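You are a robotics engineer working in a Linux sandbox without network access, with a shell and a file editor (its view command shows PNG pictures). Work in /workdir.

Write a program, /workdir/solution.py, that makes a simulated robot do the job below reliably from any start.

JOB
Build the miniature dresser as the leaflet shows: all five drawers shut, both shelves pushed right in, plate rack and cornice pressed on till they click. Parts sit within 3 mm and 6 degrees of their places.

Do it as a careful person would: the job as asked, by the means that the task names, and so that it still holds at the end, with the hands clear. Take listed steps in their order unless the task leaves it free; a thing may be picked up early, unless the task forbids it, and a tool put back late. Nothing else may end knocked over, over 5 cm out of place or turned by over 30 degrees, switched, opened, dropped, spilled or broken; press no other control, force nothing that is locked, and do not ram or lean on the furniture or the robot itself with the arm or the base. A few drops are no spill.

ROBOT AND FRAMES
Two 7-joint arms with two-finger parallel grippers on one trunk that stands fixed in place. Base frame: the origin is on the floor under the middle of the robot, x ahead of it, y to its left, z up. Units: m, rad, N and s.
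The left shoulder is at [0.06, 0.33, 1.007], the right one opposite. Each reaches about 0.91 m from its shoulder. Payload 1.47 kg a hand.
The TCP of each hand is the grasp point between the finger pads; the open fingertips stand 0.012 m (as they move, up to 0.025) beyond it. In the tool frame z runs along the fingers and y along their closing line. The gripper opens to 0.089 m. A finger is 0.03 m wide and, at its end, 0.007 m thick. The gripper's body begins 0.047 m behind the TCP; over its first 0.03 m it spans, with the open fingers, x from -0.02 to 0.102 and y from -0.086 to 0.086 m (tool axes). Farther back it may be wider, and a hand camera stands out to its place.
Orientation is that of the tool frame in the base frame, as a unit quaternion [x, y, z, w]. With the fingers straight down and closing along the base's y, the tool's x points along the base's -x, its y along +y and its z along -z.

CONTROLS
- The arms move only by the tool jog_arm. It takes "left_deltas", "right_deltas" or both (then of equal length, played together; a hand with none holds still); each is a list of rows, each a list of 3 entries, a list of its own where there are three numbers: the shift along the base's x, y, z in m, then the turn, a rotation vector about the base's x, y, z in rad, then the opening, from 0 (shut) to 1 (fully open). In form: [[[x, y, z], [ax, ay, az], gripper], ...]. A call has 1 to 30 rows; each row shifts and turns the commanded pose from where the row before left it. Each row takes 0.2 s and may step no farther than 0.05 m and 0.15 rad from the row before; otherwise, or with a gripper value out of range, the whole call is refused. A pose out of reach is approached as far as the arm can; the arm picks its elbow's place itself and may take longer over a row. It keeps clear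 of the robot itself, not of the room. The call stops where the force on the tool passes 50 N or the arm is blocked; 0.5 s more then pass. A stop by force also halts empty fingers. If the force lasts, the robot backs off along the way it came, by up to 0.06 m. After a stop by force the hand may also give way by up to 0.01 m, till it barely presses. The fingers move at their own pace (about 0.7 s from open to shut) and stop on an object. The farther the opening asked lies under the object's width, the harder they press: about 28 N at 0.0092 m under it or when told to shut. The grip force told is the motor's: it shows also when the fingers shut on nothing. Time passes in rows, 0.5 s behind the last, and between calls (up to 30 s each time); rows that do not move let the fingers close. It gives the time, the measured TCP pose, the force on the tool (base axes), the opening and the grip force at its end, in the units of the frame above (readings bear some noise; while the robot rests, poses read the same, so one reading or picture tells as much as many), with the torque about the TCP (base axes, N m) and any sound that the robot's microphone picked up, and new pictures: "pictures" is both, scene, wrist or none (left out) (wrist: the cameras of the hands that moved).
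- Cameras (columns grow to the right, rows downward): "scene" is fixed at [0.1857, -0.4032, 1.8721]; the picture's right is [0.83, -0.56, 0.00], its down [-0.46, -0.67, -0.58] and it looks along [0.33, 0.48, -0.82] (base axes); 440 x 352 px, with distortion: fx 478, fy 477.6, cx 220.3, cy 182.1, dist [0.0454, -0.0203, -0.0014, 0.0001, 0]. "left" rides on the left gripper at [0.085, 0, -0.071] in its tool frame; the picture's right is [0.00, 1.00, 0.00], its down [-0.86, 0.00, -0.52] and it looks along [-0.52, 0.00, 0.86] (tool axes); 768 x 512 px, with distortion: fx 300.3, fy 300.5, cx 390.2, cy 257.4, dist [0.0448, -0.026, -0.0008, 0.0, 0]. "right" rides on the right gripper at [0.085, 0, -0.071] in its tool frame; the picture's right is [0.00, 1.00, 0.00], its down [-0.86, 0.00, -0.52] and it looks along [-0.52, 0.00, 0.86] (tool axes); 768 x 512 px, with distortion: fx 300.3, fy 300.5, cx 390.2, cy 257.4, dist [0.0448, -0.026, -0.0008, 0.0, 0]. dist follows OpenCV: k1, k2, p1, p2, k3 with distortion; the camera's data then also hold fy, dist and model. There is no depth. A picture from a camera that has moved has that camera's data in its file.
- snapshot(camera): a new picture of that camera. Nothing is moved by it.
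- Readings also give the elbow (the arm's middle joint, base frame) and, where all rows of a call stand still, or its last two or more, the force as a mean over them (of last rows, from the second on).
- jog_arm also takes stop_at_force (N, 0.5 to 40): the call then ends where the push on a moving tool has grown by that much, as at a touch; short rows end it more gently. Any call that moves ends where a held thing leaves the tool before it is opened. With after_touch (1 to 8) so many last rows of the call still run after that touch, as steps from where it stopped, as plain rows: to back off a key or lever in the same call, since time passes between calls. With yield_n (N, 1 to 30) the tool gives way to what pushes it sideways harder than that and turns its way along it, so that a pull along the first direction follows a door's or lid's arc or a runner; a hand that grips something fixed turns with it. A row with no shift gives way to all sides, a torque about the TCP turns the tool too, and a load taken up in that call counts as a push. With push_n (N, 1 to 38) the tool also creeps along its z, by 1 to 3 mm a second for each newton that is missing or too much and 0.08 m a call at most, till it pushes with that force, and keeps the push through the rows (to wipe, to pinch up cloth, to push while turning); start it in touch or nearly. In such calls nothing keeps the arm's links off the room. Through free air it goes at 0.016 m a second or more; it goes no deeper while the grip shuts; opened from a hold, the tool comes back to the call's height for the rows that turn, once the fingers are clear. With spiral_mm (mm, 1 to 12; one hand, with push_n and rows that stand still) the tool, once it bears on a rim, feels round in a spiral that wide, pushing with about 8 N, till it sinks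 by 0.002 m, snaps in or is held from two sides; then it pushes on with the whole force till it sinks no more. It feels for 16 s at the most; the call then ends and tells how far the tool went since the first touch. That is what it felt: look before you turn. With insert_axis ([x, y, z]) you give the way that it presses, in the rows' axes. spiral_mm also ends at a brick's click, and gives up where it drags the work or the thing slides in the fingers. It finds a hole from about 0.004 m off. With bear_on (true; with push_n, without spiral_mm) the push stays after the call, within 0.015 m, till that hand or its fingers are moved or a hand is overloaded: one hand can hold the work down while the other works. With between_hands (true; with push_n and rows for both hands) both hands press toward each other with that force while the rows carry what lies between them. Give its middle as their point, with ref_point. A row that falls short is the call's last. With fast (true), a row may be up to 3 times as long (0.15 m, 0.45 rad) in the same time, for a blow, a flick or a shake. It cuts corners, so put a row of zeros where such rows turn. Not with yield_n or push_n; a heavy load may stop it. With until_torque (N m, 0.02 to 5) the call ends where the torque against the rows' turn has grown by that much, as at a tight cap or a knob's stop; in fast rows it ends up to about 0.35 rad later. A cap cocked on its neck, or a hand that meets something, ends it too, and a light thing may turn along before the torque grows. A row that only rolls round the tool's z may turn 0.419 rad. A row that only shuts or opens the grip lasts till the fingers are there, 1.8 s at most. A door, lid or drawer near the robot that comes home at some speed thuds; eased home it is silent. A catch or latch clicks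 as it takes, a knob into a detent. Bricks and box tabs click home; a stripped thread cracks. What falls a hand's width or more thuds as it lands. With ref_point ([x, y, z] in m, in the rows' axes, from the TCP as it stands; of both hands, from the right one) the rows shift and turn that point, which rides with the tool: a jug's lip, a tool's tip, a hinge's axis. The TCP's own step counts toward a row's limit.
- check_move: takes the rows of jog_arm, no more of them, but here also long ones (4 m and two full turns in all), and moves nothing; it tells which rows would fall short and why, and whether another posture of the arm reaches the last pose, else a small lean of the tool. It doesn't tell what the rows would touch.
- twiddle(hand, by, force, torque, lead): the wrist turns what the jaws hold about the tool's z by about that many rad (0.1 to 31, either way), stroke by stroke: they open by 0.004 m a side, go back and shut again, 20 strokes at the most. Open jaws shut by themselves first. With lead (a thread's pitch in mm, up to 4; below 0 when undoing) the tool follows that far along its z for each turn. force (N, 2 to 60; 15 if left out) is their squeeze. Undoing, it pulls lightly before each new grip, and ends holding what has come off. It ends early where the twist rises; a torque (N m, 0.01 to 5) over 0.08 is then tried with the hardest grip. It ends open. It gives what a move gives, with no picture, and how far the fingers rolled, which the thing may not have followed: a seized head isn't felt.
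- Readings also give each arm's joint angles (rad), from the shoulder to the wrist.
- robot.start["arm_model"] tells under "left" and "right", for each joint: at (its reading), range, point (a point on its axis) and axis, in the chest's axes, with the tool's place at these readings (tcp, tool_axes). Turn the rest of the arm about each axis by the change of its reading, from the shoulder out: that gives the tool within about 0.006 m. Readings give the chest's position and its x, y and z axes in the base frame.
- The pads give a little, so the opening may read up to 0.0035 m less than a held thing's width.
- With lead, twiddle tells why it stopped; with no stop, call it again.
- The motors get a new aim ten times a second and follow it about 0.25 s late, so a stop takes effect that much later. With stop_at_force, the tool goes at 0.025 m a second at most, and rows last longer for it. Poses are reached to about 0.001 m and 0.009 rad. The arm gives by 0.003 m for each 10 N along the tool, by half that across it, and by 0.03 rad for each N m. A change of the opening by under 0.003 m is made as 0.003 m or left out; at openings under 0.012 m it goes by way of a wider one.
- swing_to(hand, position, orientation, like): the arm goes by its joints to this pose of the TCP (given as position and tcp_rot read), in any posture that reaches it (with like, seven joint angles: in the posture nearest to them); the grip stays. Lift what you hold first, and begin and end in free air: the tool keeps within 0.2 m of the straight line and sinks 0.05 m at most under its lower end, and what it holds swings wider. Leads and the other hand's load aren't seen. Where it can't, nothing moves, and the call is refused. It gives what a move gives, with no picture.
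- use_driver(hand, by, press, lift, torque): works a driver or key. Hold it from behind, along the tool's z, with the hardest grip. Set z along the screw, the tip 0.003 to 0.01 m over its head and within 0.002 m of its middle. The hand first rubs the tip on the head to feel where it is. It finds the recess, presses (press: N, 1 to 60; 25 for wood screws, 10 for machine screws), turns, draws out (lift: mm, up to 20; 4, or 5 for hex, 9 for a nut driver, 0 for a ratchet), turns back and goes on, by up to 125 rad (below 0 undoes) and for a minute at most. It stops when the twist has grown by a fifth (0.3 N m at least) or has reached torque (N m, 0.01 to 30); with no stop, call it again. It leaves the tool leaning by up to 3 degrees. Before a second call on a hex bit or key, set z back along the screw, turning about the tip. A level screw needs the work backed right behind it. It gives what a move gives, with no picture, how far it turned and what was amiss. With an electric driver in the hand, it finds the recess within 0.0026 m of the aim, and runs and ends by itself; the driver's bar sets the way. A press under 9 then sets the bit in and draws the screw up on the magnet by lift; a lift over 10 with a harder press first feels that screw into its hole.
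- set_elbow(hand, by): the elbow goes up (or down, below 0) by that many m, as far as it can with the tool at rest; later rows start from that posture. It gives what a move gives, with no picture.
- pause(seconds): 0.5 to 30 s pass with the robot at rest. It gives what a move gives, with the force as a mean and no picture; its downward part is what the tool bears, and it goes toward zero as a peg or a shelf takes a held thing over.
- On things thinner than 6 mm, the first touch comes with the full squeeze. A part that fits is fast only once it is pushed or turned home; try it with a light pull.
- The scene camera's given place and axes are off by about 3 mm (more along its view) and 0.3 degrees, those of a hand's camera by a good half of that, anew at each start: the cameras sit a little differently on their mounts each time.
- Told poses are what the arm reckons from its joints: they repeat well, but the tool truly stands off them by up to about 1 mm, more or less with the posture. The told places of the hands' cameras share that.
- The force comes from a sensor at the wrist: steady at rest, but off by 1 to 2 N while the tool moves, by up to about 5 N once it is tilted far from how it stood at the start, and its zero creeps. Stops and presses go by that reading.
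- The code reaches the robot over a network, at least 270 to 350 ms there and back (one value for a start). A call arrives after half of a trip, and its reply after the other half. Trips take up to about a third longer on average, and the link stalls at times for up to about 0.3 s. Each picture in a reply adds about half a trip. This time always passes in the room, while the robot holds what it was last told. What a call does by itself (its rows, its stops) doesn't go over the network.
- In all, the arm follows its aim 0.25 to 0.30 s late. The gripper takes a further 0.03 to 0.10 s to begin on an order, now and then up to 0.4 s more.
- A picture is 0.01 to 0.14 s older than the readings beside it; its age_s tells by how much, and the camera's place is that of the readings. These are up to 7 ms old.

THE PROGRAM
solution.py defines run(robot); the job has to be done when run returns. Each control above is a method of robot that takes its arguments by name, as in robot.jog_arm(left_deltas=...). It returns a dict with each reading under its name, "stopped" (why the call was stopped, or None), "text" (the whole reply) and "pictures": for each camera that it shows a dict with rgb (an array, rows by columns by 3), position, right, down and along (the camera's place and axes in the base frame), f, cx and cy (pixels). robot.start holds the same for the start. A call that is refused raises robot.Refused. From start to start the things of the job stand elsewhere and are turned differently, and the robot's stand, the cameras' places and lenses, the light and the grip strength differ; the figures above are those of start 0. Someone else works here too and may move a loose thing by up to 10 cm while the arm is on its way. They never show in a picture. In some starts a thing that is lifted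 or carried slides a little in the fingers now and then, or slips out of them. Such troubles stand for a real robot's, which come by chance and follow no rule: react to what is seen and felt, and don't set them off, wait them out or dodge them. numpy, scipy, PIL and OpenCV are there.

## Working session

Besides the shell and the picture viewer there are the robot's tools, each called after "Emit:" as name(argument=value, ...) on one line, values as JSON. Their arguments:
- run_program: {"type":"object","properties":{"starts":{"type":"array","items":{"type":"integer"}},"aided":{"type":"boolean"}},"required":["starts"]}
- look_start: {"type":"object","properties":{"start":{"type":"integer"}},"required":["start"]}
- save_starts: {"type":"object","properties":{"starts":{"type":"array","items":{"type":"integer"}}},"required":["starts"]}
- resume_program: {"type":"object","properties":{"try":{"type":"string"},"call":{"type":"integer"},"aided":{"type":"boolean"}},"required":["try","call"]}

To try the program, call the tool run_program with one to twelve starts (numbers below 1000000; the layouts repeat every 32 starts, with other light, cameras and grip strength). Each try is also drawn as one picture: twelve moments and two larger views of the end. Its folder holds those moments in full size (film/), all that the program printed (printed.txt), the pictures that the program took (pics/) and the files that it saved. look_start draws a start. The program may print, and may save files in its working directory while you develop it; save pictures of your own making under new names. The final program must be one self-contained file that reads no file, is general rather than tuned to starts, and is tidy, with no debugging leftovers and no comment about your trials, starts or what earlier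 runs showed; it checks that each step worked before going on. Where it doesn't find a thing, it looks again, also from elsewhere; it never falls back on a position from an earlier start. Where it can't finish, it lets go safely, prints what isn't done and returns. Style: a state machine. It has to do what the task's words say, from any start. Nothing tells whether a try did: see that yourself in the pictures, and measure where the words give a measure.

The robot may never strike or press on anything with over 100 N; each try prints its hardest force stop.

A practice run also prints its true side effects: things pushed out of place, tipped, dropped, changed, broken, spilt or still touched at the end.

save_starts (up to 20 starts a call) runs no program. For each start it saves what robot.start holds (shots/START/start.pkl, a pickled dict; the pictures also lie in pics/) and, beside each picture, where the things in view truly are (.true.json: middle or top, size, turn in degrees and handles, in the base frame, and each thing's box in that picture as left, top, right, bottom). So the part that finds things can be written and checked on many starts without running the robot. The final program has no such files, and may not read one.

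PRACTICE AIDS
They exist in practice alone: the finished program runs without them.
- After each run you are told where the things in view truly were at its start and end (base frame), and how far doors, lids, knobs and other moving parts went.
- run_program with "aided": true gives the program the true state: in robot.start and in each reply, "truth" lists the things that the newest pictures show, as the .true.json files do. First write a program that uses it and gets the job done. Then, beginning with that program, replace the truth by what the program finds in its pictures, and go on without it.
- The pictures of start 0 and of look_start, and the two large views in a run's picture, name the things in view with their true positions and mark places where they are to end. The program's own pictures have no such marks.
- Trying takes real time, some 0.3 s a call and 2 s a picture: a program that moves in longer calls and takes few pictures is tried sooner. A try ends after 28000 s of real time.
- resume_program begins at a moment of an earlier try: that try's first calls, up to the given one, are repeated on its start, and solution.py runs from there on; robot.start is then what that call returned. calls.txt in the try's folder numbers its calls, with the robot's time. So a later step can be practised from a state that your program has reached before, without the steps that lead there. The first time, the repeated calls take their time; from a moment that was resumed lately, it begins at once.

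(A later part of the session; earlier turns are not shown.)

```bash
cd /workdir; cat src/80_choose.py
```

```text
# ---------------------------------------------------------------- choosing grips and places

BACK, LIFT = 0.045, 0.04
WIDER = np.array([6, 10, 16]) * MM
# For each kind, how far out of its slot it is lined up, and how far out it may be let go (mm).
STAND_OFF = {WIDE: 50, SMALL: 50, SHELF: 32, RACK: 12, CORNICE: 12}
LET_GO = {WIDE: (12, 17, 21), SMALL: (12, 17, 21), SHELF: (0, 6), RACK: (0,), CORNICE: (0,)}
# The room that the dresser takes, with what the fingers need about it and in front of it.
ZONE = Blocks.of((-82, 82, -112, 42, 0, 60))
HANDY = upright(0.64, 0.12, TABLE_TOP, -90 * DEG)


def by_cost(options):
    return sorted(options, key=lambda option: option.cost)


def changed(option, **changes):
    return SimpleNamespace(**{**vars(option), **changes})


def cheapest(options, key, count=1):
    """The options in the order of their costs, but only so many of those that have the same key."""
    met = collections.Counter()
    for option in by_cost(options):
        met[key(option)] += 1
        if met[key(option)] <= count:
            yield option


def hand_room(obstacles, tools, openings):
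    """The gap between the obstacles and the hand, for each tool pose at its opening."""
    room, mm = np.zeros(len(tools)), np.rint(openings / MM).astype(int)
    for opening in np.unique(mm):
        centres, radii = hand_balls(opening)
        room[mm == opening] = obstacles.clearance(placed(tools[mm == opening], centres), radii, 0.008)
    return room


def with_room(options, others, own, least=1.6 * MM):
    """The options in which the closed hand clears the other things all the way, and the open hand the part too.

    Each gets the opening that leaves the most room, and costs the more the less room there is.
    """
    if not options:
        return []
    tools, widths = np.array([option.tool for option in options]), np.array([option.width for option in options])
    room = hand_room(others, tools, widths)
    for end in (0, -1):
        kept = np.flatnonzero(room > least)
        carried = np.reshape([options[i].carried[end] for i in kept], (-1, 4, 4))
        room[kept] = np.minimum(room[kept], hand_room(others, carried, widths[kept]))
    kept = np.flatnonzero(room > least)
    opened = np.array([np.min([hand_room(others + own, tools[kept] @ shift(z=-back), widths[kept] + more)
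                               for back in (0, 0.02, BACK)], 0) for more in WIDER])
    return [changed(options[i], opening=widths[i] + more, cost=options[i].cost + 400 * max(0, 0.006 - free))
            for i, more, free in zip(kept, WIDER[opened.argmax(0)], np.minimum(room[kept], opened.max(0))) if free > least]


def pick_at(grip, tool, width, carried, slant, cost):
    return SimpleNamespace(grip=grip, tool=tool, width=width, carried=carried, slant=slant, cost=cost,
                           tools=[tool @ shift(z=-BACK), tool, *carried])


def scoops(part):
    """Picks for a rack that lies on its face, whose back panel the hand can't take level because of the table.

    The fingers close slantwise over an edge of the panel. As they rise, the rack tips up about its far edge until it lies flat
    between them.
    """
    if part.kind is not RACK or part.T[2, 1] < 0.9:
        return
    for grip in (grip for grip in RACK.grips if grip.width < 4 * MM and abs(grip.T[2, 2]) > 0.3):
        inward = EZ * np.sign(grip.T[2, 2])
        near, far = (np.array([0, y, 48 + along * inward[2]]) * MM for y, along in ((12.5, -48), (-14, 48)))
        depth = ((apply(grip.T, [(x, 0, tip(grip.width)) for x in (-0.014, 0.014)]) - near) @ inward).max()
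        axis = np.cross(EY, inward)

        def slanted(angle):
            width = (grip.width + depth * np.sin(angle)) / np.cos(angle)
            return turned_about(moved(grip.T, EY * (width - grip.width) / 2), near, axis * angle), width
        for angle in np.array([25, 35, 45, 55]) * DEG if 8 * MM < depth < 24 * MM else ():
            tool, width = slanted(angle)
            arc = [part.T @ turned_about(slanted(angle * (1 - share))[0], far, axis * angle * share) for share in (0.33, 0.67, 1)]
            yield pick_at(grip, part.T @ tool, width, [*arc, moved(arc[-1], EZ * LIFT)], (*grip.slant, angle), grip.cost + 2 * angle ** 2)


def slants(angles):
    """Tool axes for bearing on the dresser's top, leaning along it to either side by these angles; each with its angle."""
    return [(angle, axes((np.sin(angle * DEG), 0, -np.cos(angle * DEG)), EY * flip))
            for angle in sorted({*angles, *np.negative(angles)}) for flip in (1, -1)]


def fingertips(spot, R, way, width):
    """The tool pose, with these axes, in which the fingertips meet a face at a spot as they move along a way."""
    corners = box(-0.014, 0.014, -width / 2 - 0.006, width / 2 + 0.006, tip(width), tip(width)) @ R.T
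    return pose(spot - corners[corners @ way > (corners @ way).max() - 0.5 * MM].mean(0), R)


def meetings(part, first, second, bench):
    """Poses of a part in which the left hand and the right one, at these grips, come from their own sides."""
    a, b = -first[:3, 2], -second[:3, 2]
    own = pose(R=axes(a + b + 1e-3 * first[:3, 0], a - b).T) @ pose(-part.shape.centre)
    spots = itertools.product(bench[0, 3] + np.array([0.1, 0.16]), (-0.15, -0.05, 0.05, 0.15, 0.25), TABLE_TOP + np.array([0.13, 0.19, 0.26]))
    turns = [turn(EZ * yaw * DEG) @ turn(EX * roll * DEG) @ turn(-EY * pitch * DEG)
             for yaw in (-35, 0, 35) for roll in (-35, 0, 35) for pitch in range(0, 360, 30)]
    return np.array([pose(spot) @ T @ own for spot in spots for T in turns])


class Chooser(Observer):
    """Chooses where things go, and by which hand and grip.

    An aim holds the poses through which a part goes to where it is let go. A pick and a drop are a grip with the
    tool's poses for taking the part and for following an aim.
    """

    def __init__(self, robot):
        super().__init__(robot)
        self.keep_clear, self.crowded, self.bad_sites = Blocks(), None, []

    def picks(self, part, skip=()):
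        options = [pick_at(grip, tool, grip.width, [moved(tool, EZ * LIFT)], grip.slant, grip.cost + 0.5 * (1 + tool[2, 2]))
                   for grip in part.kind.grips for tool in [part.T @ grip.T] if tool[2, 2] < 0.1]
        options = with_room([*options, *scoops(part)], self.room + self.blocks_of([part, *skip]), part.kind.blocks.at(part.T))
        return [changed(option, cost=option.cost + 1.5 * part.failed.count(option.slant)) for option in options]

    def drops(self, part, aims, grips, least=1.6 * MM):
        found, others = [], self.room + self.blocks_of([part])
        for number, aim in enumerate(aims):
            options = []
            for grip in grips:
                tools = [T @ grip.T for T in aim.poses]
                if tools[-1][2, 2] < 0.2:
                    options.append(SimpleNamespace(grip=grip, aim=aim, tool=tools[-1], width=grip.width, carried=tools[:-1],
                                                   slant=(grip.slant, number), cost=aim.cost + aim.dislike(grip.T),
                                                   tools=[*tools, tools[-1] @ shift(z=-BACK)]))
            found += with_room(options, others, part.kind.blocks.at(aim.poses[-1]), least)
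        return list(cheapest(found, lambda drop: id(drop.grip)))

    def reachable(self, hand, options, skip):
        """The options that an arm can follow, with its strain added to their costs. One of each slant is tried."""
        planner = self.planner(hand, skip=skip)
        strain = {option.slant: planner.postures(option.tools)[2].min(initial=np.inf) for option in cheapest(options, lambda o: o.slant)}
        return [changed(option, hand=hand, cost=option.cost + strain[option.slant]) for option in options if strain[option.slant] < np.inf]

    def with_way(self, option, part):
        """The option with the arm's way through it, or None."""
        way = self.planner(option.hand, skip=[part]).best(option.tools)
        return way and changed(option, way=way, cost=option.cost + 0.3 * way.cost)

    def holds(self, part, skip=()):
        """The picks that are within reach; for a part that is held, the one that it is held by."""
        if part.hand:
            grip = SimpleNamespace(T=inv(part.T), width=part.pinched, slant=None, cost=0.0)
            return [SimpleNamespace(grip=grip, hand=self.holder(part), slant=None, cost=0.0, opening=part.pinched + WIDER[1])]
        picks = self.picks(part, skip)
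        return [pick for hand in self.hands for pick in self.reachable(hand, picks, [part, *skip])]

    def direct(self, part, holds, aims):
        """The best move of a part to one of the aims by one hand, or None."""
        moves = []
        for hand in self.hands:
            own = {id(hold.grip): hold for hold in cheapest((hold for hold in holds if hold.hand is hand), lambda hold: id(hold.grip))}
            drops = self.drops(part, aims, [hold.grip for hold in own.values()], (0.4 if part.hand else 1.6) * MM)
            moves += [SimpleNamespace(pick=own[id(drop.grip)], drop=drop, meeting=None, cost=own[id(drop.grip)].cost + drop.cost)
                      for drop in self.reachable(hand, drops, [part])]
        tried = (self.worked_out(part, move) for move in cheapest(moves, lambda move: (move.pick.hand, move.pick.slant)))
        return min(itertools.islice(filter(None, tried), 5), key=lambda move: move.cost, default=None)

    def worked_out(self, part, move):
        """The move with the arms' ways, or None."""
        pick, drop = move.pick if part.hand else self.with_way(move.pick, part), self.with_way(move.drop, part)
        return pick and drop and changed(move, pick=pick, drop=drop, cost=move.cost + pick.cost - move.pick.cost + drop.cost - move.drop.cost)

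    def relayed(self, part, holds, aims):
        """The best move of a part to one of the aims in which one hand gives it to the other, or None."""
        def place(option):
            return (option.slant, *np.rint(option.grip.T[:3, 3] / 0.015))

        drops, moves = self.drops(part, aims, part.kind.grips), []
        for giver in self.hands:
            gives = list(cheapest((hold for hold in holds if hold.hand is giver), place))
            takes = list(cheapest(self.reachable(self.rig.other(giver), drops, [part]), place)) if gives else []
            if takes:
                moves += self.pairs(part, gives, takes)
        for move in itertools.islice(cheapest(moves, lambda move: (move.pick.slant, move.drop.grip.slant)), 20):
            move = self.worked_out(part, move)
            meeting = move and self.meeting(part, move)
            if meeting:
                return changed(move, meeting=meeting)
        return None

    def pairs(self, part, gives, takes):
        """Moves made of a pick and a drop whose hands fit on the part together."""
        A, B = (np.array([option.grip.T for option in side]) for side in (gives, takes))
        tips, bodies = (np.linalg.norm(placed(A, [EZ * z]) - placed(B, [EZ * z])[:, 0], axis=2) for z in (0.01, -0.12))
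        cost = np.add.outer([give.cost for give in gives], [take.cost + take.grip.cost for take in takes]) + 20 * np.maximum(0, 0.2 - bodies)
        cost[(tips < 0.25 * part.shape.half.max() + 0.015) | (bodies < 0.13)] = np.inf
        moves = []
        for i in np.argsort(cost.min(1))[:60]:
            give = gives[i]
            giver = sum((hand_shape(width).at(A[i] @ shift(z=-back), 1 * MM) for width, back in (
                (give.grip.width, 0), (give.grip.width + WIDER[1], 0), (give.grip.width + WIDER[1], BACK))), Blocks())
            options = [SimpleNamespace(drop=takes[j], pick=give, tool=B[j], width=takes[j].grip.width, carried=[B[j]], cost=cost[i, j])
                       for j in np.argsort(cost[i])[:200 if len(gives) < 5 else 25] if cost[i, j] < np.inf]
            moves += with_room(options, giver, part.kind.blocks)
        return moves

    def meeting(self, part, move):
        """The ways of the giving and the taking arm to where they meet, or None."""
        (giver, give), (taker, take) = sides = [(option.hand, option.grip) for option in (move.pick, move.drop)]
        poses = meetings(part, *(grip.T for _, grip in sorted(sides, key=lambda side: side[0].name)), self.bench.T)
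        cost = 8 * (poses[:, 2, 3] - TABLE_TOP) + 0.5 * (1 - poses[:, 2, 2])
        for hand, grip in sides:
            tools = poses @ grip.T
            arm = tools[:, :3, 3] - 0.27 * tools[:, :3, 2] - hand.arm.shoulder
            length = np.linalg.norm(arm, axis=1)
            cost += ((length - 0.5) / 0.12) ** 2 + 1 - (arm * tools[:, :3, 2]).sum(1) / length + 3 * np.maximum(0, tools[:, 2, 2])
        poses, obstacles, found = poses[np.argsort(cost)[:400]], self.room + self.blocks_of([part]), []
        for (centres, radii), T in ((part.kind.balls, np.eye(4)), *((hand_balls(round(grip.width / MM) + 10), grip.T @ shift(z=-back))
                                                                  for _, grip in sides for back in (0, BACK))):
            poses = poses[obstacles.clearance(placed(poses @ T, centres), radii, 0.03) > 0.022]
        for T in poses[:60]:
            first = self.planner(giver, skip=[part], mate=Blocks()).best([T @ give.T, T @ give.T @ shift(z=-BACK)])
            mate = first and giver.blocks(first.first) + giver.blocks(first.last)
            second = first and self.planner(taker, skip=[part], mate=mate).best([T @ take.T @ shift(z=-BACK), T @ take.T], move.drop.way.first)
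            if second:
                found.append(SimpleNamespace(giving=first, taking=second, cost=first.cost + second.cost + 8 * T[2, 3]))
            if len(found) == 8:
                break
        return min(found, key=lambda meeting: meeting.cost, default=None)

    def slot_aims(self, slot):
        def dislike(grip):
            behind = apply(grip, MOUNT[:3, 3])[1] > -0.015
            return 1 + grip[2, 2] + 20 * abs(grip[0, 3]) if slot.pressed else 1.5 * behind

        start = STAND_OFF[slot.kind] * MM
        hover = moved(slot.out(start + 0.02), EZ * (0.0 if slot.kind is SHELF else 0.02))
        return [SimpleNamespace(poses=[self.dresser.T @ T for T in (hover, slot.out(start), slot.out(left * MM))],
                                slot=slot, left=left * MM, cost=left / 12, dislike=dislike) for left in LET_GO[slot.kind]]

    def table_aim(self, T, cost=0.0):
        return SimpleNamespace(poses=[moved(T, EZ * LIFT), T], slot=None, cost=cost, dislike=lambda grip: 0.0)

    def spot_aims(self, part, site):
        """Aims at free places on the table. The first ones leave the part turned most nearly as it is needed."""
        rests = part.kind.rests[1 if part.kind is RACK else 0:]
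        grid = list(itertools.product(np.arange(0.08, 0.28, 0.035), np.arange(-0.55, -0.07, 0.035)))
        points = part.shape.centre + part.shape.half * np.array(list(itertools.product((-1, 0, 1), repeat=3)))
        taken = self.fixtures + self.blocks_of([part]) + self.keep_clear + (Blocks() if part is self.dresser else ZONE.at(site))
        aims = []
        for rest, yaw in itertools.product(rests, np.arange(-90, 270, 45) * DEG):
            poses = np.array([self.bench.T @ upright(x, y, 0, yaw) @ rest for x, y in grid])
            spots = placed(poses, points)
            room = np.where(self.over_table(spots, 0.025).all(1), taken.clearance(spots, np.zeros(len(points)), 0.07), 0)
            cost = (40 * (0.07 - room) + 4 * np.linalg.norm(poses[:, :2, 3] - HANDY[:2, 3], axis=1) + 0.5 * gap(poses[0], site)[1]
                    + 3 * (1 - rest[2, 2]) + 2 * rest[2, 1])
            aims += [self.table_aim(poses[i], cost[i]) for i in np.argsort(cost)[:2] if room[i] > 0.018]
        return by_cost(aims)

    def blockers(self, zone):
        """The loose parts that lie in a zone."""
        return [part for part in self.others(self.dresser) if not part.hand and not self.slot_of(part)
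                and zone.distance(apply(part.T, part.kind.balls[0])).min(initial=1) < 4 * MM]

    def clear_way_to(self, part):
        """Marks the room that a hand needs to take a part, so that its neighbours get moved out of it."""
        holds = by_cost(self.holds(part, self.others(part)))[:300]
        if not holds:
            self.lose(part)
            raise Trouble(f"no hand can take the {part.kind.name}")
        crowding = hand_room(self.blocks_of([part]), np.array([pick.tool for pick in holds]), np.array([pick.opening for pick in holds]))
        pick = holds[np.argmin([pick.cost for pick in holds] - 100 * crowding)]
        self.keep_clear, self.crowded = sum((hand_shape(pick.opening).at(T, 0.008) for T in pick.tools), Blocks()), part

    def site(self):
        """The best pose for the dresser; its own one if that is good enough."""
        dresser = self.dresser
        poses = [upright(x, y, self.bench.T[2, 3], yaw) for x in np.arange(0.59, 0.74, 0.015) for y in np.arange(0.0, 0.36, 0.02)
                 for yaw in np.arange(-120, -59, 15) * DEG]
        standing = not dresser.hand and dresser.T[2, 2] > 0.998 and abs(dresser.T[2, 3] - self.bench.T[2, 3]) < 3 * MM
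        poses = np.array(poses + [dresser.T] * bool(standing))
        away = (inv(HANDY) @ poses)
        cost = (away[:, 1, 3] / 0.06) ** 2 + (away[:, 0, 3] / 0.1) ** 2 + (np.arctan2(away[:, 1, 0], away[:, 0, 0]) / (25 * DEG)) ** 2
        cost[-1] -= standing * (4 + 2 * len(self.filled))
        inside = np.array(list(itertools.product(np.linspace(-0.075, 0.075, 7), np.linspace(-0.105, 0.035, 7), [0.012])))
        spots = placed(poses, inside)
        cost += 100 * (self.fixtures.clearance(spots, np.zeros(len(inside))) < 0.004)
        cost += 100 * (self.keep_clear.clearance(placed(poses, dresser.kind.balls[0][::4]), dresser.kind.balls[1][::4]) < 0.008)
        cost += 100 * ~self.over_table(placed(poses, [(-0.045, -0.075, 0), (0.045, -0.075, 0)]), 0).all(1)
        for T in self.bad_sites:
            cost += 30 * (np.linalg.norm(poses[:, :3, 3] - T[:3, 3], axis=1) < 0.03)
        for part in self.others(dresser):
            if not part.hand and not self.slot_of(part):
                room = part.kind.bulk.at(part.T).clearance(spots, np.zeros(len(inside)), 0.1)
                cost += (10 if part.kind is RACK else 3) * ((room < 0.012) + np.maximum(0, 1 - room / (0.1 if part.kind is RACK else 0.04)) / 2)
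        return poses[cost.argmin()]

    def slot_of(self, part):
        """The open slot that a part is in, if it is in one."""
        for slot in SLOTS:
            if self.dresser and slot.kind is part.kind and slot not in self.filled:
                left, aside, angle = self.misfit(part, slot)
                if -4 * MM < left < slot.free - 2 * MM and aside < 4 * MM and angle < 10 * DEG:
                    return slot
        return None

    def misfit(self, part, slot):
        """How far out of a slot a part is, how far aside from its way, and by what angle it is turned."""
        T = inv(self.dresser.T) @ self.where(part)
        off = apply(T, slot.nose) - apply(slot.seat, slot.nose)
        left = -off @ slot.way
        return left.max(), np.linalg.norm(off + np.outer(left, slot.way), axis=1).max(), gap(T, slot.seat)[1]

    def best_touch(self, hands, options, way, run_up, skip, mate=None):
        """The best way to bring the fingertips along a way to a spot, or None.

        An option is a cost, the spot, the tool's axes and its opening, all in the dresser's frame.
        """
        found = []
        for hand in hands:
            obstacles = self.planner(hand, skip=skip, mate=mate).obstacles
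            touches = []
            for cost, spot, R, width in options:
                T = fingertips(spot, R, way, width)
                tools = [self.dresser.T @ moved(T, EZ * up - way * back) for up, back in ((0.01, run_up + 0.025), (0, run_up + 0.008), (0, 0))]
                touches.append(SimpleNamespace(hand=hand, tools=tools, opening=width, cost=cost))
            room = np.min([hand_room(obstacles, np.array([blend(touch.tools[i], touch.tools[2], share) for touch in touches]),
                                     np.array([touch.opening for touch in touches])) + allowed
                           for i, share, allowed in ((0, 0, 0), (1, 0, 0), (1, 1, 0.004))], 0)
            free = by_cost(changed(touch, cost=touch.cost + 150 * max(0, 0.008 - gap)) for touch, gap in zip(touches, room) if gap > 1 * MM)
            ways = ((touch, self.planner(hand, skip=skip, mate=mate).best(touch.tools)) for touch in free[:60])
            found += itertools.islice((changed(touch, way=way, cost=touch.cost + 0.5 * way.cost) for touch, way in ways if way), 8)
        return min(found, key=lambda touch: touch.cost, default=None)

    def push(self, part, slot, aside):
        """The best way to push a part home with the fingertips, so far aside from its middle; or None."""
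        top, left = slot.kind.shape.high[2], max(0, self.misfit(part, slot)[0])
        if slot.pressed:
            options = [(abs(slant) / 10, apply(slot.seat, (aside, 0, top)), R, 0.018) for slant, R in slants((0, 10, 20, 30))]
        else:
            options = [(abs(pitch - 45) / 10, apply(slot.seat, (aside, 0, min(0.6 * top, top - 7 * MM))),
                        axes((0, np.cos(pitch * DEG), -np.sin(pitch * DEG)), EX * flip), 0.014) for pitch in (30, 45, 60) for flip in (1, -1)]
        return self.best_touch([hand for hand in self.hands if not self.load(hand)], options, slot.way, left, [part])

    def brace(self, hand, slot, mate):
        """The best way to hold the dresser down with the fingertips, clear of the other arm's blocks; or None."""
        top = self.dresser.shape.high[2]
        tall = top > BASE.shape.high[2] + 0.01
        options = [(abs(slant) / 30 + 10 * abs(x - slot.seat[0, 3]) + abs(yaw) / 90, np.array([x, 0.0095 if tall else 0.004, top]),
                    turn(EZ * yaw * DEG)[:3, :3] @ R, 0.018 if tall else 0.004)
                   for slant, R in slants((0, 15, 30, 45, 55)) for x in (-0.04, -0.02, 0, 0.02, 0.04) for yaw in ((0,) if tall else (-50, -25, 0, 25, 50))]
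        return self.best_touch([hand], options, -EZ, 0, [], mate.at(np.eye(4), 2 * MM))
```

```bash
cd /workdir; cat src/85_handle.py src/90_run.py; cat dev/mock.py
```

```text
# ---------------------------------------------------------------- handling parts

GUARD = 14
PRESS = 30
BEAR = 15
HOME = 1.3 * MM


class Handler(Chooser):
    """Carries out the chosen moves, and checks each by sight and by feel.

    A step that finds things lying otherwise than believed does nothing more and returns False, to be chosen anew.
    """

    def __init__(self, robot):
        super().__init__(robot)
        self.ways_out, self.clicked = {}, set()

    def begin(self, hand, way, opening=None):
        """Brings a hand to where a way begins, opened so far if it is empty."""
        if opening is not None and abs(hand.asked - opening) > 0.5 * MM:
            self.rig.grip(hand, opening)
        self.travel(hand, way)

    def enter(self, hand, T, way_out):
        """Moves gently into a tight place, and notes the way out of it."""
        self.ways_out[hand] = way_out
        self.jog(hand, [T], 0.005, stop_at_force=GUARD)

    def leave(self, hand):
        if hand in self.ways_out:
            self.jog(hand, self.ways_out.pop(hand), 0.008)

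    def close(self, hand, least, most, name):
        """Closes the fingers, which must then hold something of such a width."""
        opening = hand.asked
        self.rig.grip(hand, 0)
        if not max(least - 3 * MM, least / 2) < hand.width < most + 3 * MM:
            self.rig.grip(hand, opening)
            raise Trouble(f"the {hand.name} hand didn't get hold of the {name}")

    def let_go(self, hand, part, opening):
        part.T, part.hand = self.where(part), None
        self.rig.grip(hand, opening)
        self.ways_out[hand] = [hand.T @ shift(z=-BACK)]
        self.leave(hand)

    def refresh(self, part, view):
        """Fits a lying part and its neighbours to a view. Tells whether the part is nearly as it was believed."""
        believed = part.T
        self.notice(view, [part])
        if not self.track(part, view):
            self.ghosts.append((part.plain, part.T))
            self.lose(part)
            raise Trouble(f"the {part.kind.name} isn't where it was")
        self.weigh_facing(part, [view])
        self.settle(part)
        for other in self.others(part):
            close = not other.hand and other.kind.bulk.at(other.T).distance(apply(part.T, part.shape.corners())).min() < 0.05
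            if close and view.shows(apply(other.T, other.shape.corners())).mean() > 0.6 and self.track(other, view):
                self.settle(other)
        return near(believed, part.T, 6, 6)

    def inspect(self, part, view):
        """Fits a held part to a view. Tells whether it is nearly as it was believed."""
        believed = part.T
        self.notice(view)
        if not self.track(part, view):
            raise Trouble(f"the {part.kind.name} doesn't show in the {part.hand} hand")
        self.weigh_facing(part, [view])
        return near(believed, part.T, 4, 5)

    def study(self, part):
        """Takes a close look at a lying part, each time from another side."""
        side = heading(part.T[:, 0] if part.kind is not RACK else part.T[:, 1] + part.T[:, 2]) / DEG + 25 + 130 * part.looks
        part.looks += 1
        distance = 0.15 + part.shape.half.max()
        view = self.look(apply(part.T, part.shape.corners()), sights(side, 40, distance) + sights(side + 180, 40, distance), [part])
        if view:
            self.refresh(part, view)

    def take(self, part, pick):
        """Grips a lying part and lifts it."""
        hand, believed = pick.hand, part.T
        self.begin(hand, pick.way, pick.opening)
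        if not self.refresh(part, self.snap(hand)):
            return False
        if part.facing < DECIDED / 3 and part.looks < 2:
            self.study(part)
            return False
        approach, tool, *carried = (part.T @ inv(believed) @ T for T in pick.tools)
        others = self.room + self.blocks_of([part])
        if hand_room(others, np.array([tool, tool, blend(approach, tool, 0.5)]), np.array([pick.width, pick.opening, pick.opening])).min() < 0.3 * MM:
            return False
        part.failed.append(pick.slant)
        self.jog(hand, [approach, blend(approach, tool, 0.4)], 0.01)
        self.enter(hand, tool, [approach])
        self.close(hand, pick.grip.width, pick.width, part.kind.name)
        part.T, part.hand, part.pinched = inv(pick.grip.T), hand.name, pick.grip.width
        self.ways_out[hand] = carried[-1:]
        self.jog(hand, carried, 0.006)
        del self.ways_out[hand]
        self.rig.grip(hand, 0)
        self.inspect(part, self.snap(hand))
        part.failed.pop()
        return True

    def hand_over(self, part, move):
        giver, taker, meeting = move.pick.hand, move.drop.hand, move.meeting
        self.travel(giver, meeting.giving)
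        believed = part.T
        if not self.inspect(part, self.snap(giver)):
            return False
        self.begin(taker, meeting.taking, move.opening)
        self.check(giver)
        self.inspect(part, self.snap(taker))
        if not near(believed, part.T, 7, 7):
            return False
        tool = self.where(part) @ move.drop.grip.T
        self.jog(taker, [tool @ shift(z=-BACK), tool @ shift(z=-0.6 * BACK)], 0.01)
        self.enter(taker, tool, [tool @ shift(z=-BACK)])
        self.close(taker, move.width, move.width, part.kind.name)
        del self.ways_out[taker]
        opening = part.pinched + WIDER[1]
        part.T, part.hand, part.pinched = inv(move.drop.grip.T), taker.name, move.width
        self.rig.grip(giver, opening)
        self.ways_out[giver] = [giver.T @ shift(z=-BACK)]
        self.leave(giver)
        self.check(taker)
        self.inspect(part, self.snap(taker))
        return True

    def set_down(self, part, drop):
        hand, (hover, T) = drop.hand, drop.aim.poses
        self.travel(hand, drop.way)
        if not self.inspect(part, self.snap(hand)) or self.gone:
            return False
        self.jog(hand, [hover @ inv(part.T)])
        self.enter(hand, moved(T, EZ * 4 * MM) @ inv(part.T), [hover @ inv(part.T)])
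        self.touch(hand, moved(T, -EZ * 2 * MM) @ inv(part.T), 3)
        self.let_go(hand, part, drop.opening)
        self.refresh(part, self.snap(hand))
        return True

    def slot_sights(self, slot):
        ahead = heading(self.dresser.T[:, 1]) / DEG
        return [sight for side in (-45, 45) for sight in sights(ahead + side, 25, 0.16 + slot.kind.shape.half[0], 20)]

    def watch(self, watcher, part, drop, mate):
        """Brings a hand to where it sees a part go into its slot. Tells whether it did."""
        slot = drop.aim.slot
        points = np.vstack([apply(self.dresser.T @ slot.out(out), slot.nose) for out in (STAND_OFF[slot.kind] * MM, slot.free + 2 * MM)])
        way = self.vantage(watcher, points, self.slot_sights(slot), [part], mate, hand_shape(drop.width).at(drop.tools[1]))
        if way:
            self.begin(watcher, way, OPEN)
        return bool(way)

    def close_in(self, touch):
        """Brings the fingertips to just before a spot on the dresser. Gives the tool's pose at that spot."""
        hand, believed = touch.hand, self.dresser.T
        self.begin(hand, touch.way, touch.opening)
        if not self.track(self.dresser, self.snap(hand)):
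            self.dresser.T = believed
        if not near(believed, self.dresser.T, 6, 4):
            raise Trouble("the dresser has moved")
        hover, start, end = (self.dresser.T @ inv(believed) @ T for T in touch.tools)
        self.enter(hand, start, [start, hover])
        return end

    def hold_down(self, hand, slot, mate):
        """Has a hand bear on the dresser, so that it neither slides nor tips. Tells whether it does."""
        brace = self.brace(hand, slot, mate)
        if brace:
            end = self.close_in(brace)
            self.jog(hand, [moved(end, EZ * 2 * MM)], 0.004)
            self.rig.stay(hand, 10, push_n=BEAR, bear_on=True, insert_axis=[0, 0, -1])
        return bool(brace)

    def measure(self, part, hands):
        """Fits a held part and the dresser together in new pictures. The first camera that shows the dresser places it."""
        dresser, views = self.dresser, []
        for hand in hands:
            view, believed = self.snap(hand), dresser.T
            self.check(hands[0])
            if hand is hands[0]:
                self.inspect(part, view)
            if dresser in self.parts and self.track(dresser, view):
                if views:
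                    view.camera, dresser.T = believed @ inv(dresser.T) @ view.camera, believed
                views.append(view)
        if not views:
            if dresser in self.parts:
                self.lose(dresser)
            raise Trouble("the dresser isn't where it was")
        refine([part, dresser], views, [self.leeway(part, 1.5, 1.5), self.leeway(dresser, 1, 1)], self.parts, wobble=0.6 * MM)

    def mount(self, part, drop):
        """Lines a held part up with its slot, leads it in and lets it go."""
        hand, slot = drop.hand, drop.aim.slot

        def tool(out):
            return self.dresser.T @ slot.out(out) @ inv(part.T)

        self.travel(hand, drop.way)
        self.measure(part, [hand])
        start = STAND_OFF[slot.kind] * MM
        if self.gone or not near(tool(start), drop.tools[1], 8, 5):
            return False
        helper = self.rig.other(hand)
        mate = sum((hand_shape(drop.opening).at(T) for T in drop.tools), hand.blocks() + hand.blocks(drop.way.last))
        held = not slot.pressed and self.hold_down(helper, slot, mate)
        hands = [hand, helper] if not held and self.watch(helper, part, drop, mate) else [hand]
        for _ in range(5):
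            self.jog(hand, [tool(start)], 0.006)
            self.measure(part, hands)
            left, aside, angle = self.misfit(part, slot)
            if aside < 1.3 * MM and angle < 1.2 * DEG:
                break
        else:
            raise Trouble(f"the {slot.name} can't be lined up")
        self.ways_out[hand] = [tool(start)]
        self.jog(hand, [tool(slot.free + 3 * MM)], 0.003)
        self.touch(hand, tool(slot.free - 7 * MM), 8)
        self.measure(part, hands)
        if self.slot_of(part) is not slot:
            raise Trouble(f"the {slot.name} has missed its place")
        if slot.pressed:
            self.press(hand, slot, moved(hand.T, -EZ * 0.02), PRESS)
        else:
            self.touch(hand, moved(hand.aim, self.dresser.T[:3, :3] @ slot.way * (self.misfit(part, slot)[0] - drop.aim.left)), GUARD)
        self.let_go(hand, part, drop.opening)
        self.leave(helper)
        return True

    def press(self, hand, slot, T, force):
        clicks = self.rig.clicks
        self.touch(hand, T, force)
        if self.rig.clicks > clicks:
            self.clicked.add(slot)

    def seat(self, slot, push, force):
        """Pushes a part home with the fingertips."""
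        hand, end = push.hand, self.close_in(push)
        way = self.dresser.T[:3, :3] @ slot.way
        if slot.pressed:
            self.press(hand, slot, moved(end, way * 0.018), force)
        else:
            self.touch(hand, moved(end, way * 2 * MM), GUARD)
        self.leave(hand)

    def gauge(self, part, slot, view):
        """Finds in a view how far out of its slot a part is. Tells whether it shows there."""
        dresser, others = self.dresser, self.others(part)
        left, found = self.misfit(part, slot)[0], []
        for out in np.arange(-1 * MM, slot.free, 1.5 * MM):
            trial = part.at(dresser.T @ slot.out(out))
            found.append((support(trial, [view], others, 1.5) - abs(out - left), trial.T))
        part.T = max(found, key=lambda item: item[0])[1]
        loose = np.where(slot.way != 0, 2, 0.3)
        refine([part, dresser], [view], [spread(loose, (0.5, 1, 0.3) if slot.pressed else (0.5, 0.3, 1)), self.leeway(dresser, 1, 1)], self.parts)
        return rating(part, [view], others) > SEEN

    def check_slot(self, part, slot):
        """Looks at a part in its slot, and gives how far out it is."""
        points = apply(self.dresser.T @ slot.seat, slot.kind.shape.corners())
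        view = self.look(points, self.slot_sights(slot), [part, self.dresser])
        if not view:
            raise Trouble(f"the {slot.name} can't be looked at")
        believed = self.dresser.T
        self.notice(view, [part, self.dresser])
        if not self.track(self.dresser, view):
            self.lose(part)
            self.lose(self.dresser)
            raise Trouble("the dresser isn't where it was")
        part.T = self.dresser.T @ inv(believed) @ part.T
        if not self.gauge(part, slot, view):
            self.lose(part)
            raise Trouble(f"the {slot.name} isn't in its place")
        return self.misfit(part, slot)[0]


# ---------------------------------------------------------------- the state machine

State = enum.Enum("State", "ORIENT SURVEY PLAN FETCH DELIVER SEAT CHECK REVIEW RECOVER GIVE_UP DONE")


class Builder(Handler):
    """Each state is a method that does one step and gives the next state. Any trouble leads to RECOVER."""

    def __init__(self, robot):
        super().__init__(robot)
        self.part = self.slot = None
        self.searches = self.reviews = 0
        self.steps, self.pushes = collections.Counter(), collections.Counter()

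    def run(self):
        state = State.ORIENT
        while state is not State.DONE:
            self.steps[self.slot] += 1
            if self.steps[self.slot] > 90:
                state = State.GIVE_UP
            try:
                state = getattr(self, "on_" + state.name.lower())()
            except Trouble as trouble:
                print(f"{state.name}: {trouble}")
                state = State.DONE if state is State.GIVE_UP else State.RECOVER

    def on_orient(self):
        """Finds the table; if the first pictures don't show it, from a little aside."""
        if self.find_table(self.rig.robot.start["pictures"]):
            return State.SURVEY
        for step in (0.04, -0.08, 0.04):
            for hand in self.hands:
                self.jog(hand, [moved(hand.T, (0.02, step, 0))])
            pictures = {}
            for camera in ("scene", "left", "right"):
                self.rig.call("snapshot", camera=camera)
                pictures.update(self.rig.reply["pictures"])
            if self.find_table(pictures):
                return State.SURVEY
        return State.GIVE_UP

    def on_survey(self):
        """Looks for the missing parts: first where they were last, then all over the table."""
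        if self.gone:
            self.look_around(self.gone.pop())
        else:
            self.searches += 1
            self.survey((0, 35, -35)[self.searches % 3 - 1 if self.searches > 1 else 0])
        return State.PLAN

    def on_plan(self):
        """Picks the part to move next: what is held, what is in the way, the dresser, or the leaflet's next part."""
        self.slot = slot = next((slot for slot in SLOTS if slot not in self.filled), None)
        if not any(self.missing(kind) for kind in KIT):
            self.searches, self.gone = 0, []
        elif self.searches < 3:
            return State.SURVEY
        if self.dresser and slot is None:
            return State.REVIEW
        parts = [part for part in self.parts if slot and part.kind is slot.kind]
        if not self.dresser or not parts:
            return State.GIVE_UP
        self.part = next((part for part in self.parts if part.hand), None)
        if self.part:
            return State.DELIVER
        self.part = next((part for part in self.parts if self.slot_of(part)), None)
        if self.part:
            self.slot = self.slot_of(self.part)
            return State.CHECK
        return State.FETCH

    def aims_for(self, part, site):
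        """The aims that would finish with a part for now, or none if it only has to be put aside."""
        if part is self.dresser:
            return [] if self.blockers(ZONE.at(site)) else [self.table_aim(site)]
        ready = np.array_equal(site, self.dresser.T) and not set(self.blockers(ZONE.at(site))) - {part}
        return self.slot_aims(self.slot) if ready and part.kind is self.slot.kind else []

    def move_for(self, part, site):
        """The best move of a part: to its aim, if need be by way of the other hand, else to a free place."""
        holds, aims = self.holds(part), self.aims_for(part, site)
        if not holds:
            return None
        move = aims and (self.direct(part, holds, aims) or self.relayed(part, holds, aims))
        if move:
            return move
        if aims and part is not self.dresser and not self.reachable_slot(part, aims):
            self.bad_sites.append(self.dresser.T)
        spots = self.spot_aims(part, site)
        moves = itertools.chain((self.direct(part, holds, [aim]) for aim in spots[:40]), (self.relayed(part, holds, [aim]) for aim in spots[:6]))
        return next(filter(None, moves), None)

    def reachable_slot(self, part, aims):
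        drops = self.drops(part, aims, part.kind.grips)
        return any(self.reachable(hand, drops, [part]) for hand in self.hands)

    def on_fetch(self):
        site = self.site()
        wanted = [part for part in self.parts if part.kind is self.slot.kind]
        wanted.sort(key=lambda part: gap(part.T, site)[0] + 0.1 * len(part.failed) - part.T[2, 2])
        crowd = [part for part in self.blockers(self.keep_clear) if part is not self.crowded]
        parts = crowd or self.blockers(ZONE.at(site)) or (wanted if np.array_equal(site, self.dresser.T) else [self.dresser])
        for self.part in parts:
            move = self.move_for(self.part, site)
            if move:
                if not self.take(self.part, move.pick):
                    return State.PLAN
                if self.part is self.crowded:
                    self.keep_clear, self.crowded = Blocks(), None
                return State.DELIVER
        self.clear_way_to(parts[0])
        return State.PLAN

    def on_deliver(self):
        """Takes the held part one step on: to the other hand, onto the table or into its slot."""
        part = self.part
        self.check(self.holder(part))
        move = self.move_for(part, self.site())
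        if not move:
            raise Trouble(f"there is no way on with the {part.kind.name}")
        if move.meeting:
            self.hand_over(part, move)
        elif not move.drop.aim.slot:
            self.set_down(part, move.drop)
        elif self.mount(part, move.drop):
            return State.CHECK if self.slot.kind is SHELF else State.SEAT
        return State.PLAN

    def on_seat(self):
        slot = self.slot
        tries = self.pushes[slot]
        self.pushes[slot] += 1
        aside = (0, -0.04, 0.04)[tries % 3] if slot.kind.shape.half[0] > 0.05 else 0
        push = self.push(self.part, slot, aside)
        if not push:
            raise Trouble(f"the {slot.name} can't be reached for a push")
        self.seat(slot, push, min(38, PRESS + 3 * tries))
        self.part.T = self.dresser.T @ slot.seat
        return State.CHECK

    def on_check(self):
        """A part counts as in place when it shows right home and, if it is to click, has been pressed until it did."""
        slot = self.slot
        home = self.check_slot(self.part, slot) < HOME
        if not home or (slot.pressed and slot not in self.clicked and self.pushes[slot] < 3):
            return State.SEAT
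        self.parts.remove(self.part)
        self.set_filled(self.filled + [slot])
        self.ghosts.clear()
        return State.PLAN

    def on_review(self):
        """Looks at every part once more, and clears the hands."""
        self.reviews += 1
        if self.reviews < 4:
            for slot in SLOTS:
                self.set_filled([other for other in self.filled if other is not slot])
                part = Part(slot.kind, self.dresser.T @ slot.seat)
                self.parts.append(part)
                if self.check_slot(part, slot) > 1.5 * HOME:
                    return State.PLAN
                self.parts.remove(part)
                self.set_filled(self.filled + [slot])
        for hand in self.hands:
            self.park(hand)
        print("The dresser is built.")
        return State.DONE

    def on_recover(self):
        """Backs the hands out of tight places."""
        for hand in self.hands:
            if not self.load(hand) and hand.asked == 0:
                self.rig.grip(hand, hand.width + WIDER[1])
        for hand in reversed(list(self.ways_out)):
            self.leave(hand)
        return State.PLAN if self.bench else State.GIVE_UP

    def on_give_up(self):
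        print("Not done:", ", ".join(slot.name for slot in SLOTS if slot not in self.filled) or "the last check")
        for part in [part for part in self.parts if part.hand]:
            hand = self.holder(part)
            holds = self.holds(part)
            move = next(filter(None, (self.direct(part, holds, [aim]) for aim in self.spot_aims(part, HANDY))), None)
            if move:
                self.travel(hand, move.drop.way)
            self.touch(hand, moved(hand.T, EZ * (TABLE_TOP - 2 * MM - apply(self.where(part), part.kind.corners)[:, 2].min())), 4, 0.005)
            self.let_go(hand, part, part.pinched + WIDER[1])
        for hand in self.parking:
            self.park(hand)
        return State.DONE


def run(robot):
    Builder(robot).run()
exec(open('/workdir/dev/core.py').read())
import os
KN={'dresser base':BASE,'wide dresser drawer':WIDE,'small dresser drawer':SMALL,'plate rack':RACK,'dresser shelf':SHELF,'dresser cornice':CORNICE}
class Fake:
    def __init__(s,n): s.start=pickle.load(open(f'/workdir/shots/{int(n)%32}/start.pkl','rb'))
def truth_of(n):
    T={}
    for f in glob.glob(f'/workdir/shots/{n}/**/*.true.json',recursive=True):
        d=json.load(open(f)); d=d['things'] if isinstance(d,dict) else d
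        for t in d: T[(t['name'],tuple(t['centre']))]=t
    return list(T.values())
def true_pose(t):
    k=KN[t['name']]; T=upright(*t['centre'],t['yaw']*DEG)
    if t['tilt']>45: T=T@turn(EX*(90 if t['tilt']>80 else -t['tilt'])*DEG)
    return T@pose(-k.shape.centre)
def world(n,cls=None):
    r=Fake(n); w=(cls or Chooser)(r); f=f'/workdir/dev/bench_{n}.pkl'
    if os.path.exists(f): b=pickle.load(open(f,'rb'))
    else: w.find_table(r.start['pictures']); b=w.bench.T; b=upright(round((b[0,3]-.48)/.05)*.05+.48,round((b[1,3]-.56)/.05)*.05+.56,.73,0); pickle.dump(b,open(f,'wb'))
    f=f'/workdir/dev/found_{n}.pkl'
    w.furnish(b,pickle.load(open(f,'rb'))['leaflet'] if os.path.exists(f) else b@LEAFLET_NEAR)
    w.parts=[Part(KN[t['name']],true_pose(t)) for t in truth_of(n) if t['name'] in KN]
    for p in w.parts: w.settle(p) if p.kind is not RACK else 0
    return w
def tell(m):
    if not m: return 'NONE'
    p,d=m.pick,m.drop
    s='%s c%.1f pick%s g%s o%.0f'%(p.hand.name[0],m.cost,np.round(np.array(p.slant,float),2).tolist(),(p.grip.T[:3,3]*1000).round().tolist(),p.opening*1000)
    if m.meeting: s+=' -> %s %s g%s at %s c%.1f'%(d.hand.name[0],np.round(np.array(d.grip.slant,float),2).tolist(),(d.grip.T[:3,3]*1000).round().tolist(),m.meeting.giving.tools[0][:3,3].round(2),m.meeting.cost)
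    return s+' left %.0f o%.0f'%(getattr(d.aim,'left',0)*1000,d.opening*1000)
if __name__=='__main__':
    only=[KN[k] for k in KN if len(sys.argv)>2 and sys.argv[2] in k]
    for n in eval(sys.argv[1]):
        w=world(n); site=w.site(); bl=w.blockers(ZONE.at(site))
        print(n,len(w.parts),'site',site[:2,3].round(3),round(heading(site[:,0])/DEG),[p.kind.name for p in bl],flush=True)
        for p in bl:
            t=time.time(); H=w.holds(p); m=next(filter(None,(w.direct(p,H,[a]) for a in w.spot_aims(p,site))),None)
            print('   aside',p.kind.name,tell(m),'%.0fs'%(time.time()-t))
            if m: p.T=m.drop.aim.poses[-1]
        if not only or BASE in only:
            t=time.time(); print('   base',tell(w.direct(w.dresser,w.holds(w.dresser),[w.table_aim(site)])),'%.0fs'%(time.time()-t))
        w.dresser.T=site
        for slot in SLOTS:
            p=min((p for p in w.parts if p.kind is slot.kind),key=lambda p:gap(p.T,site)[0],default=None)
            if p is None: print('   no',slot.name); continue
            if not only or slot.kind in only:
                t=time.time(); H=w.holds(p); t1=time.time(); A=w.slot_aims(slot); m=w.direct(p,H,A) or w.relayed(p,H,A)
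                p.T=site@slot.out(m.drop.aim.left if m else 0); pu=w.push(p,slot,0); d=m.drop; br=not slot.pressed and w.brace(w.rig.other(d.hand),slot,sum((hand_shape(d.opening).at(T) for T in d.tools),d.hand.blocks(d.way.first)+d.hand.blocks(d.way.last)))
                print('  ',slot.name,len(H),tell(m),'push',pu and (pu.hand.name[0],round(pu.cost,1)),'brace',br and (round(br.cost,1),(inv(site)@br.tools[-1])[:3,2].round(2),(inv(site)@br.tools[-1])[0,3].round(3)),'%.0f+%.0fs'%(t1-t,time.time()-t1),flush=True)
            w.parts.remove(p); w.set_filled(w.filled+[slot])
```

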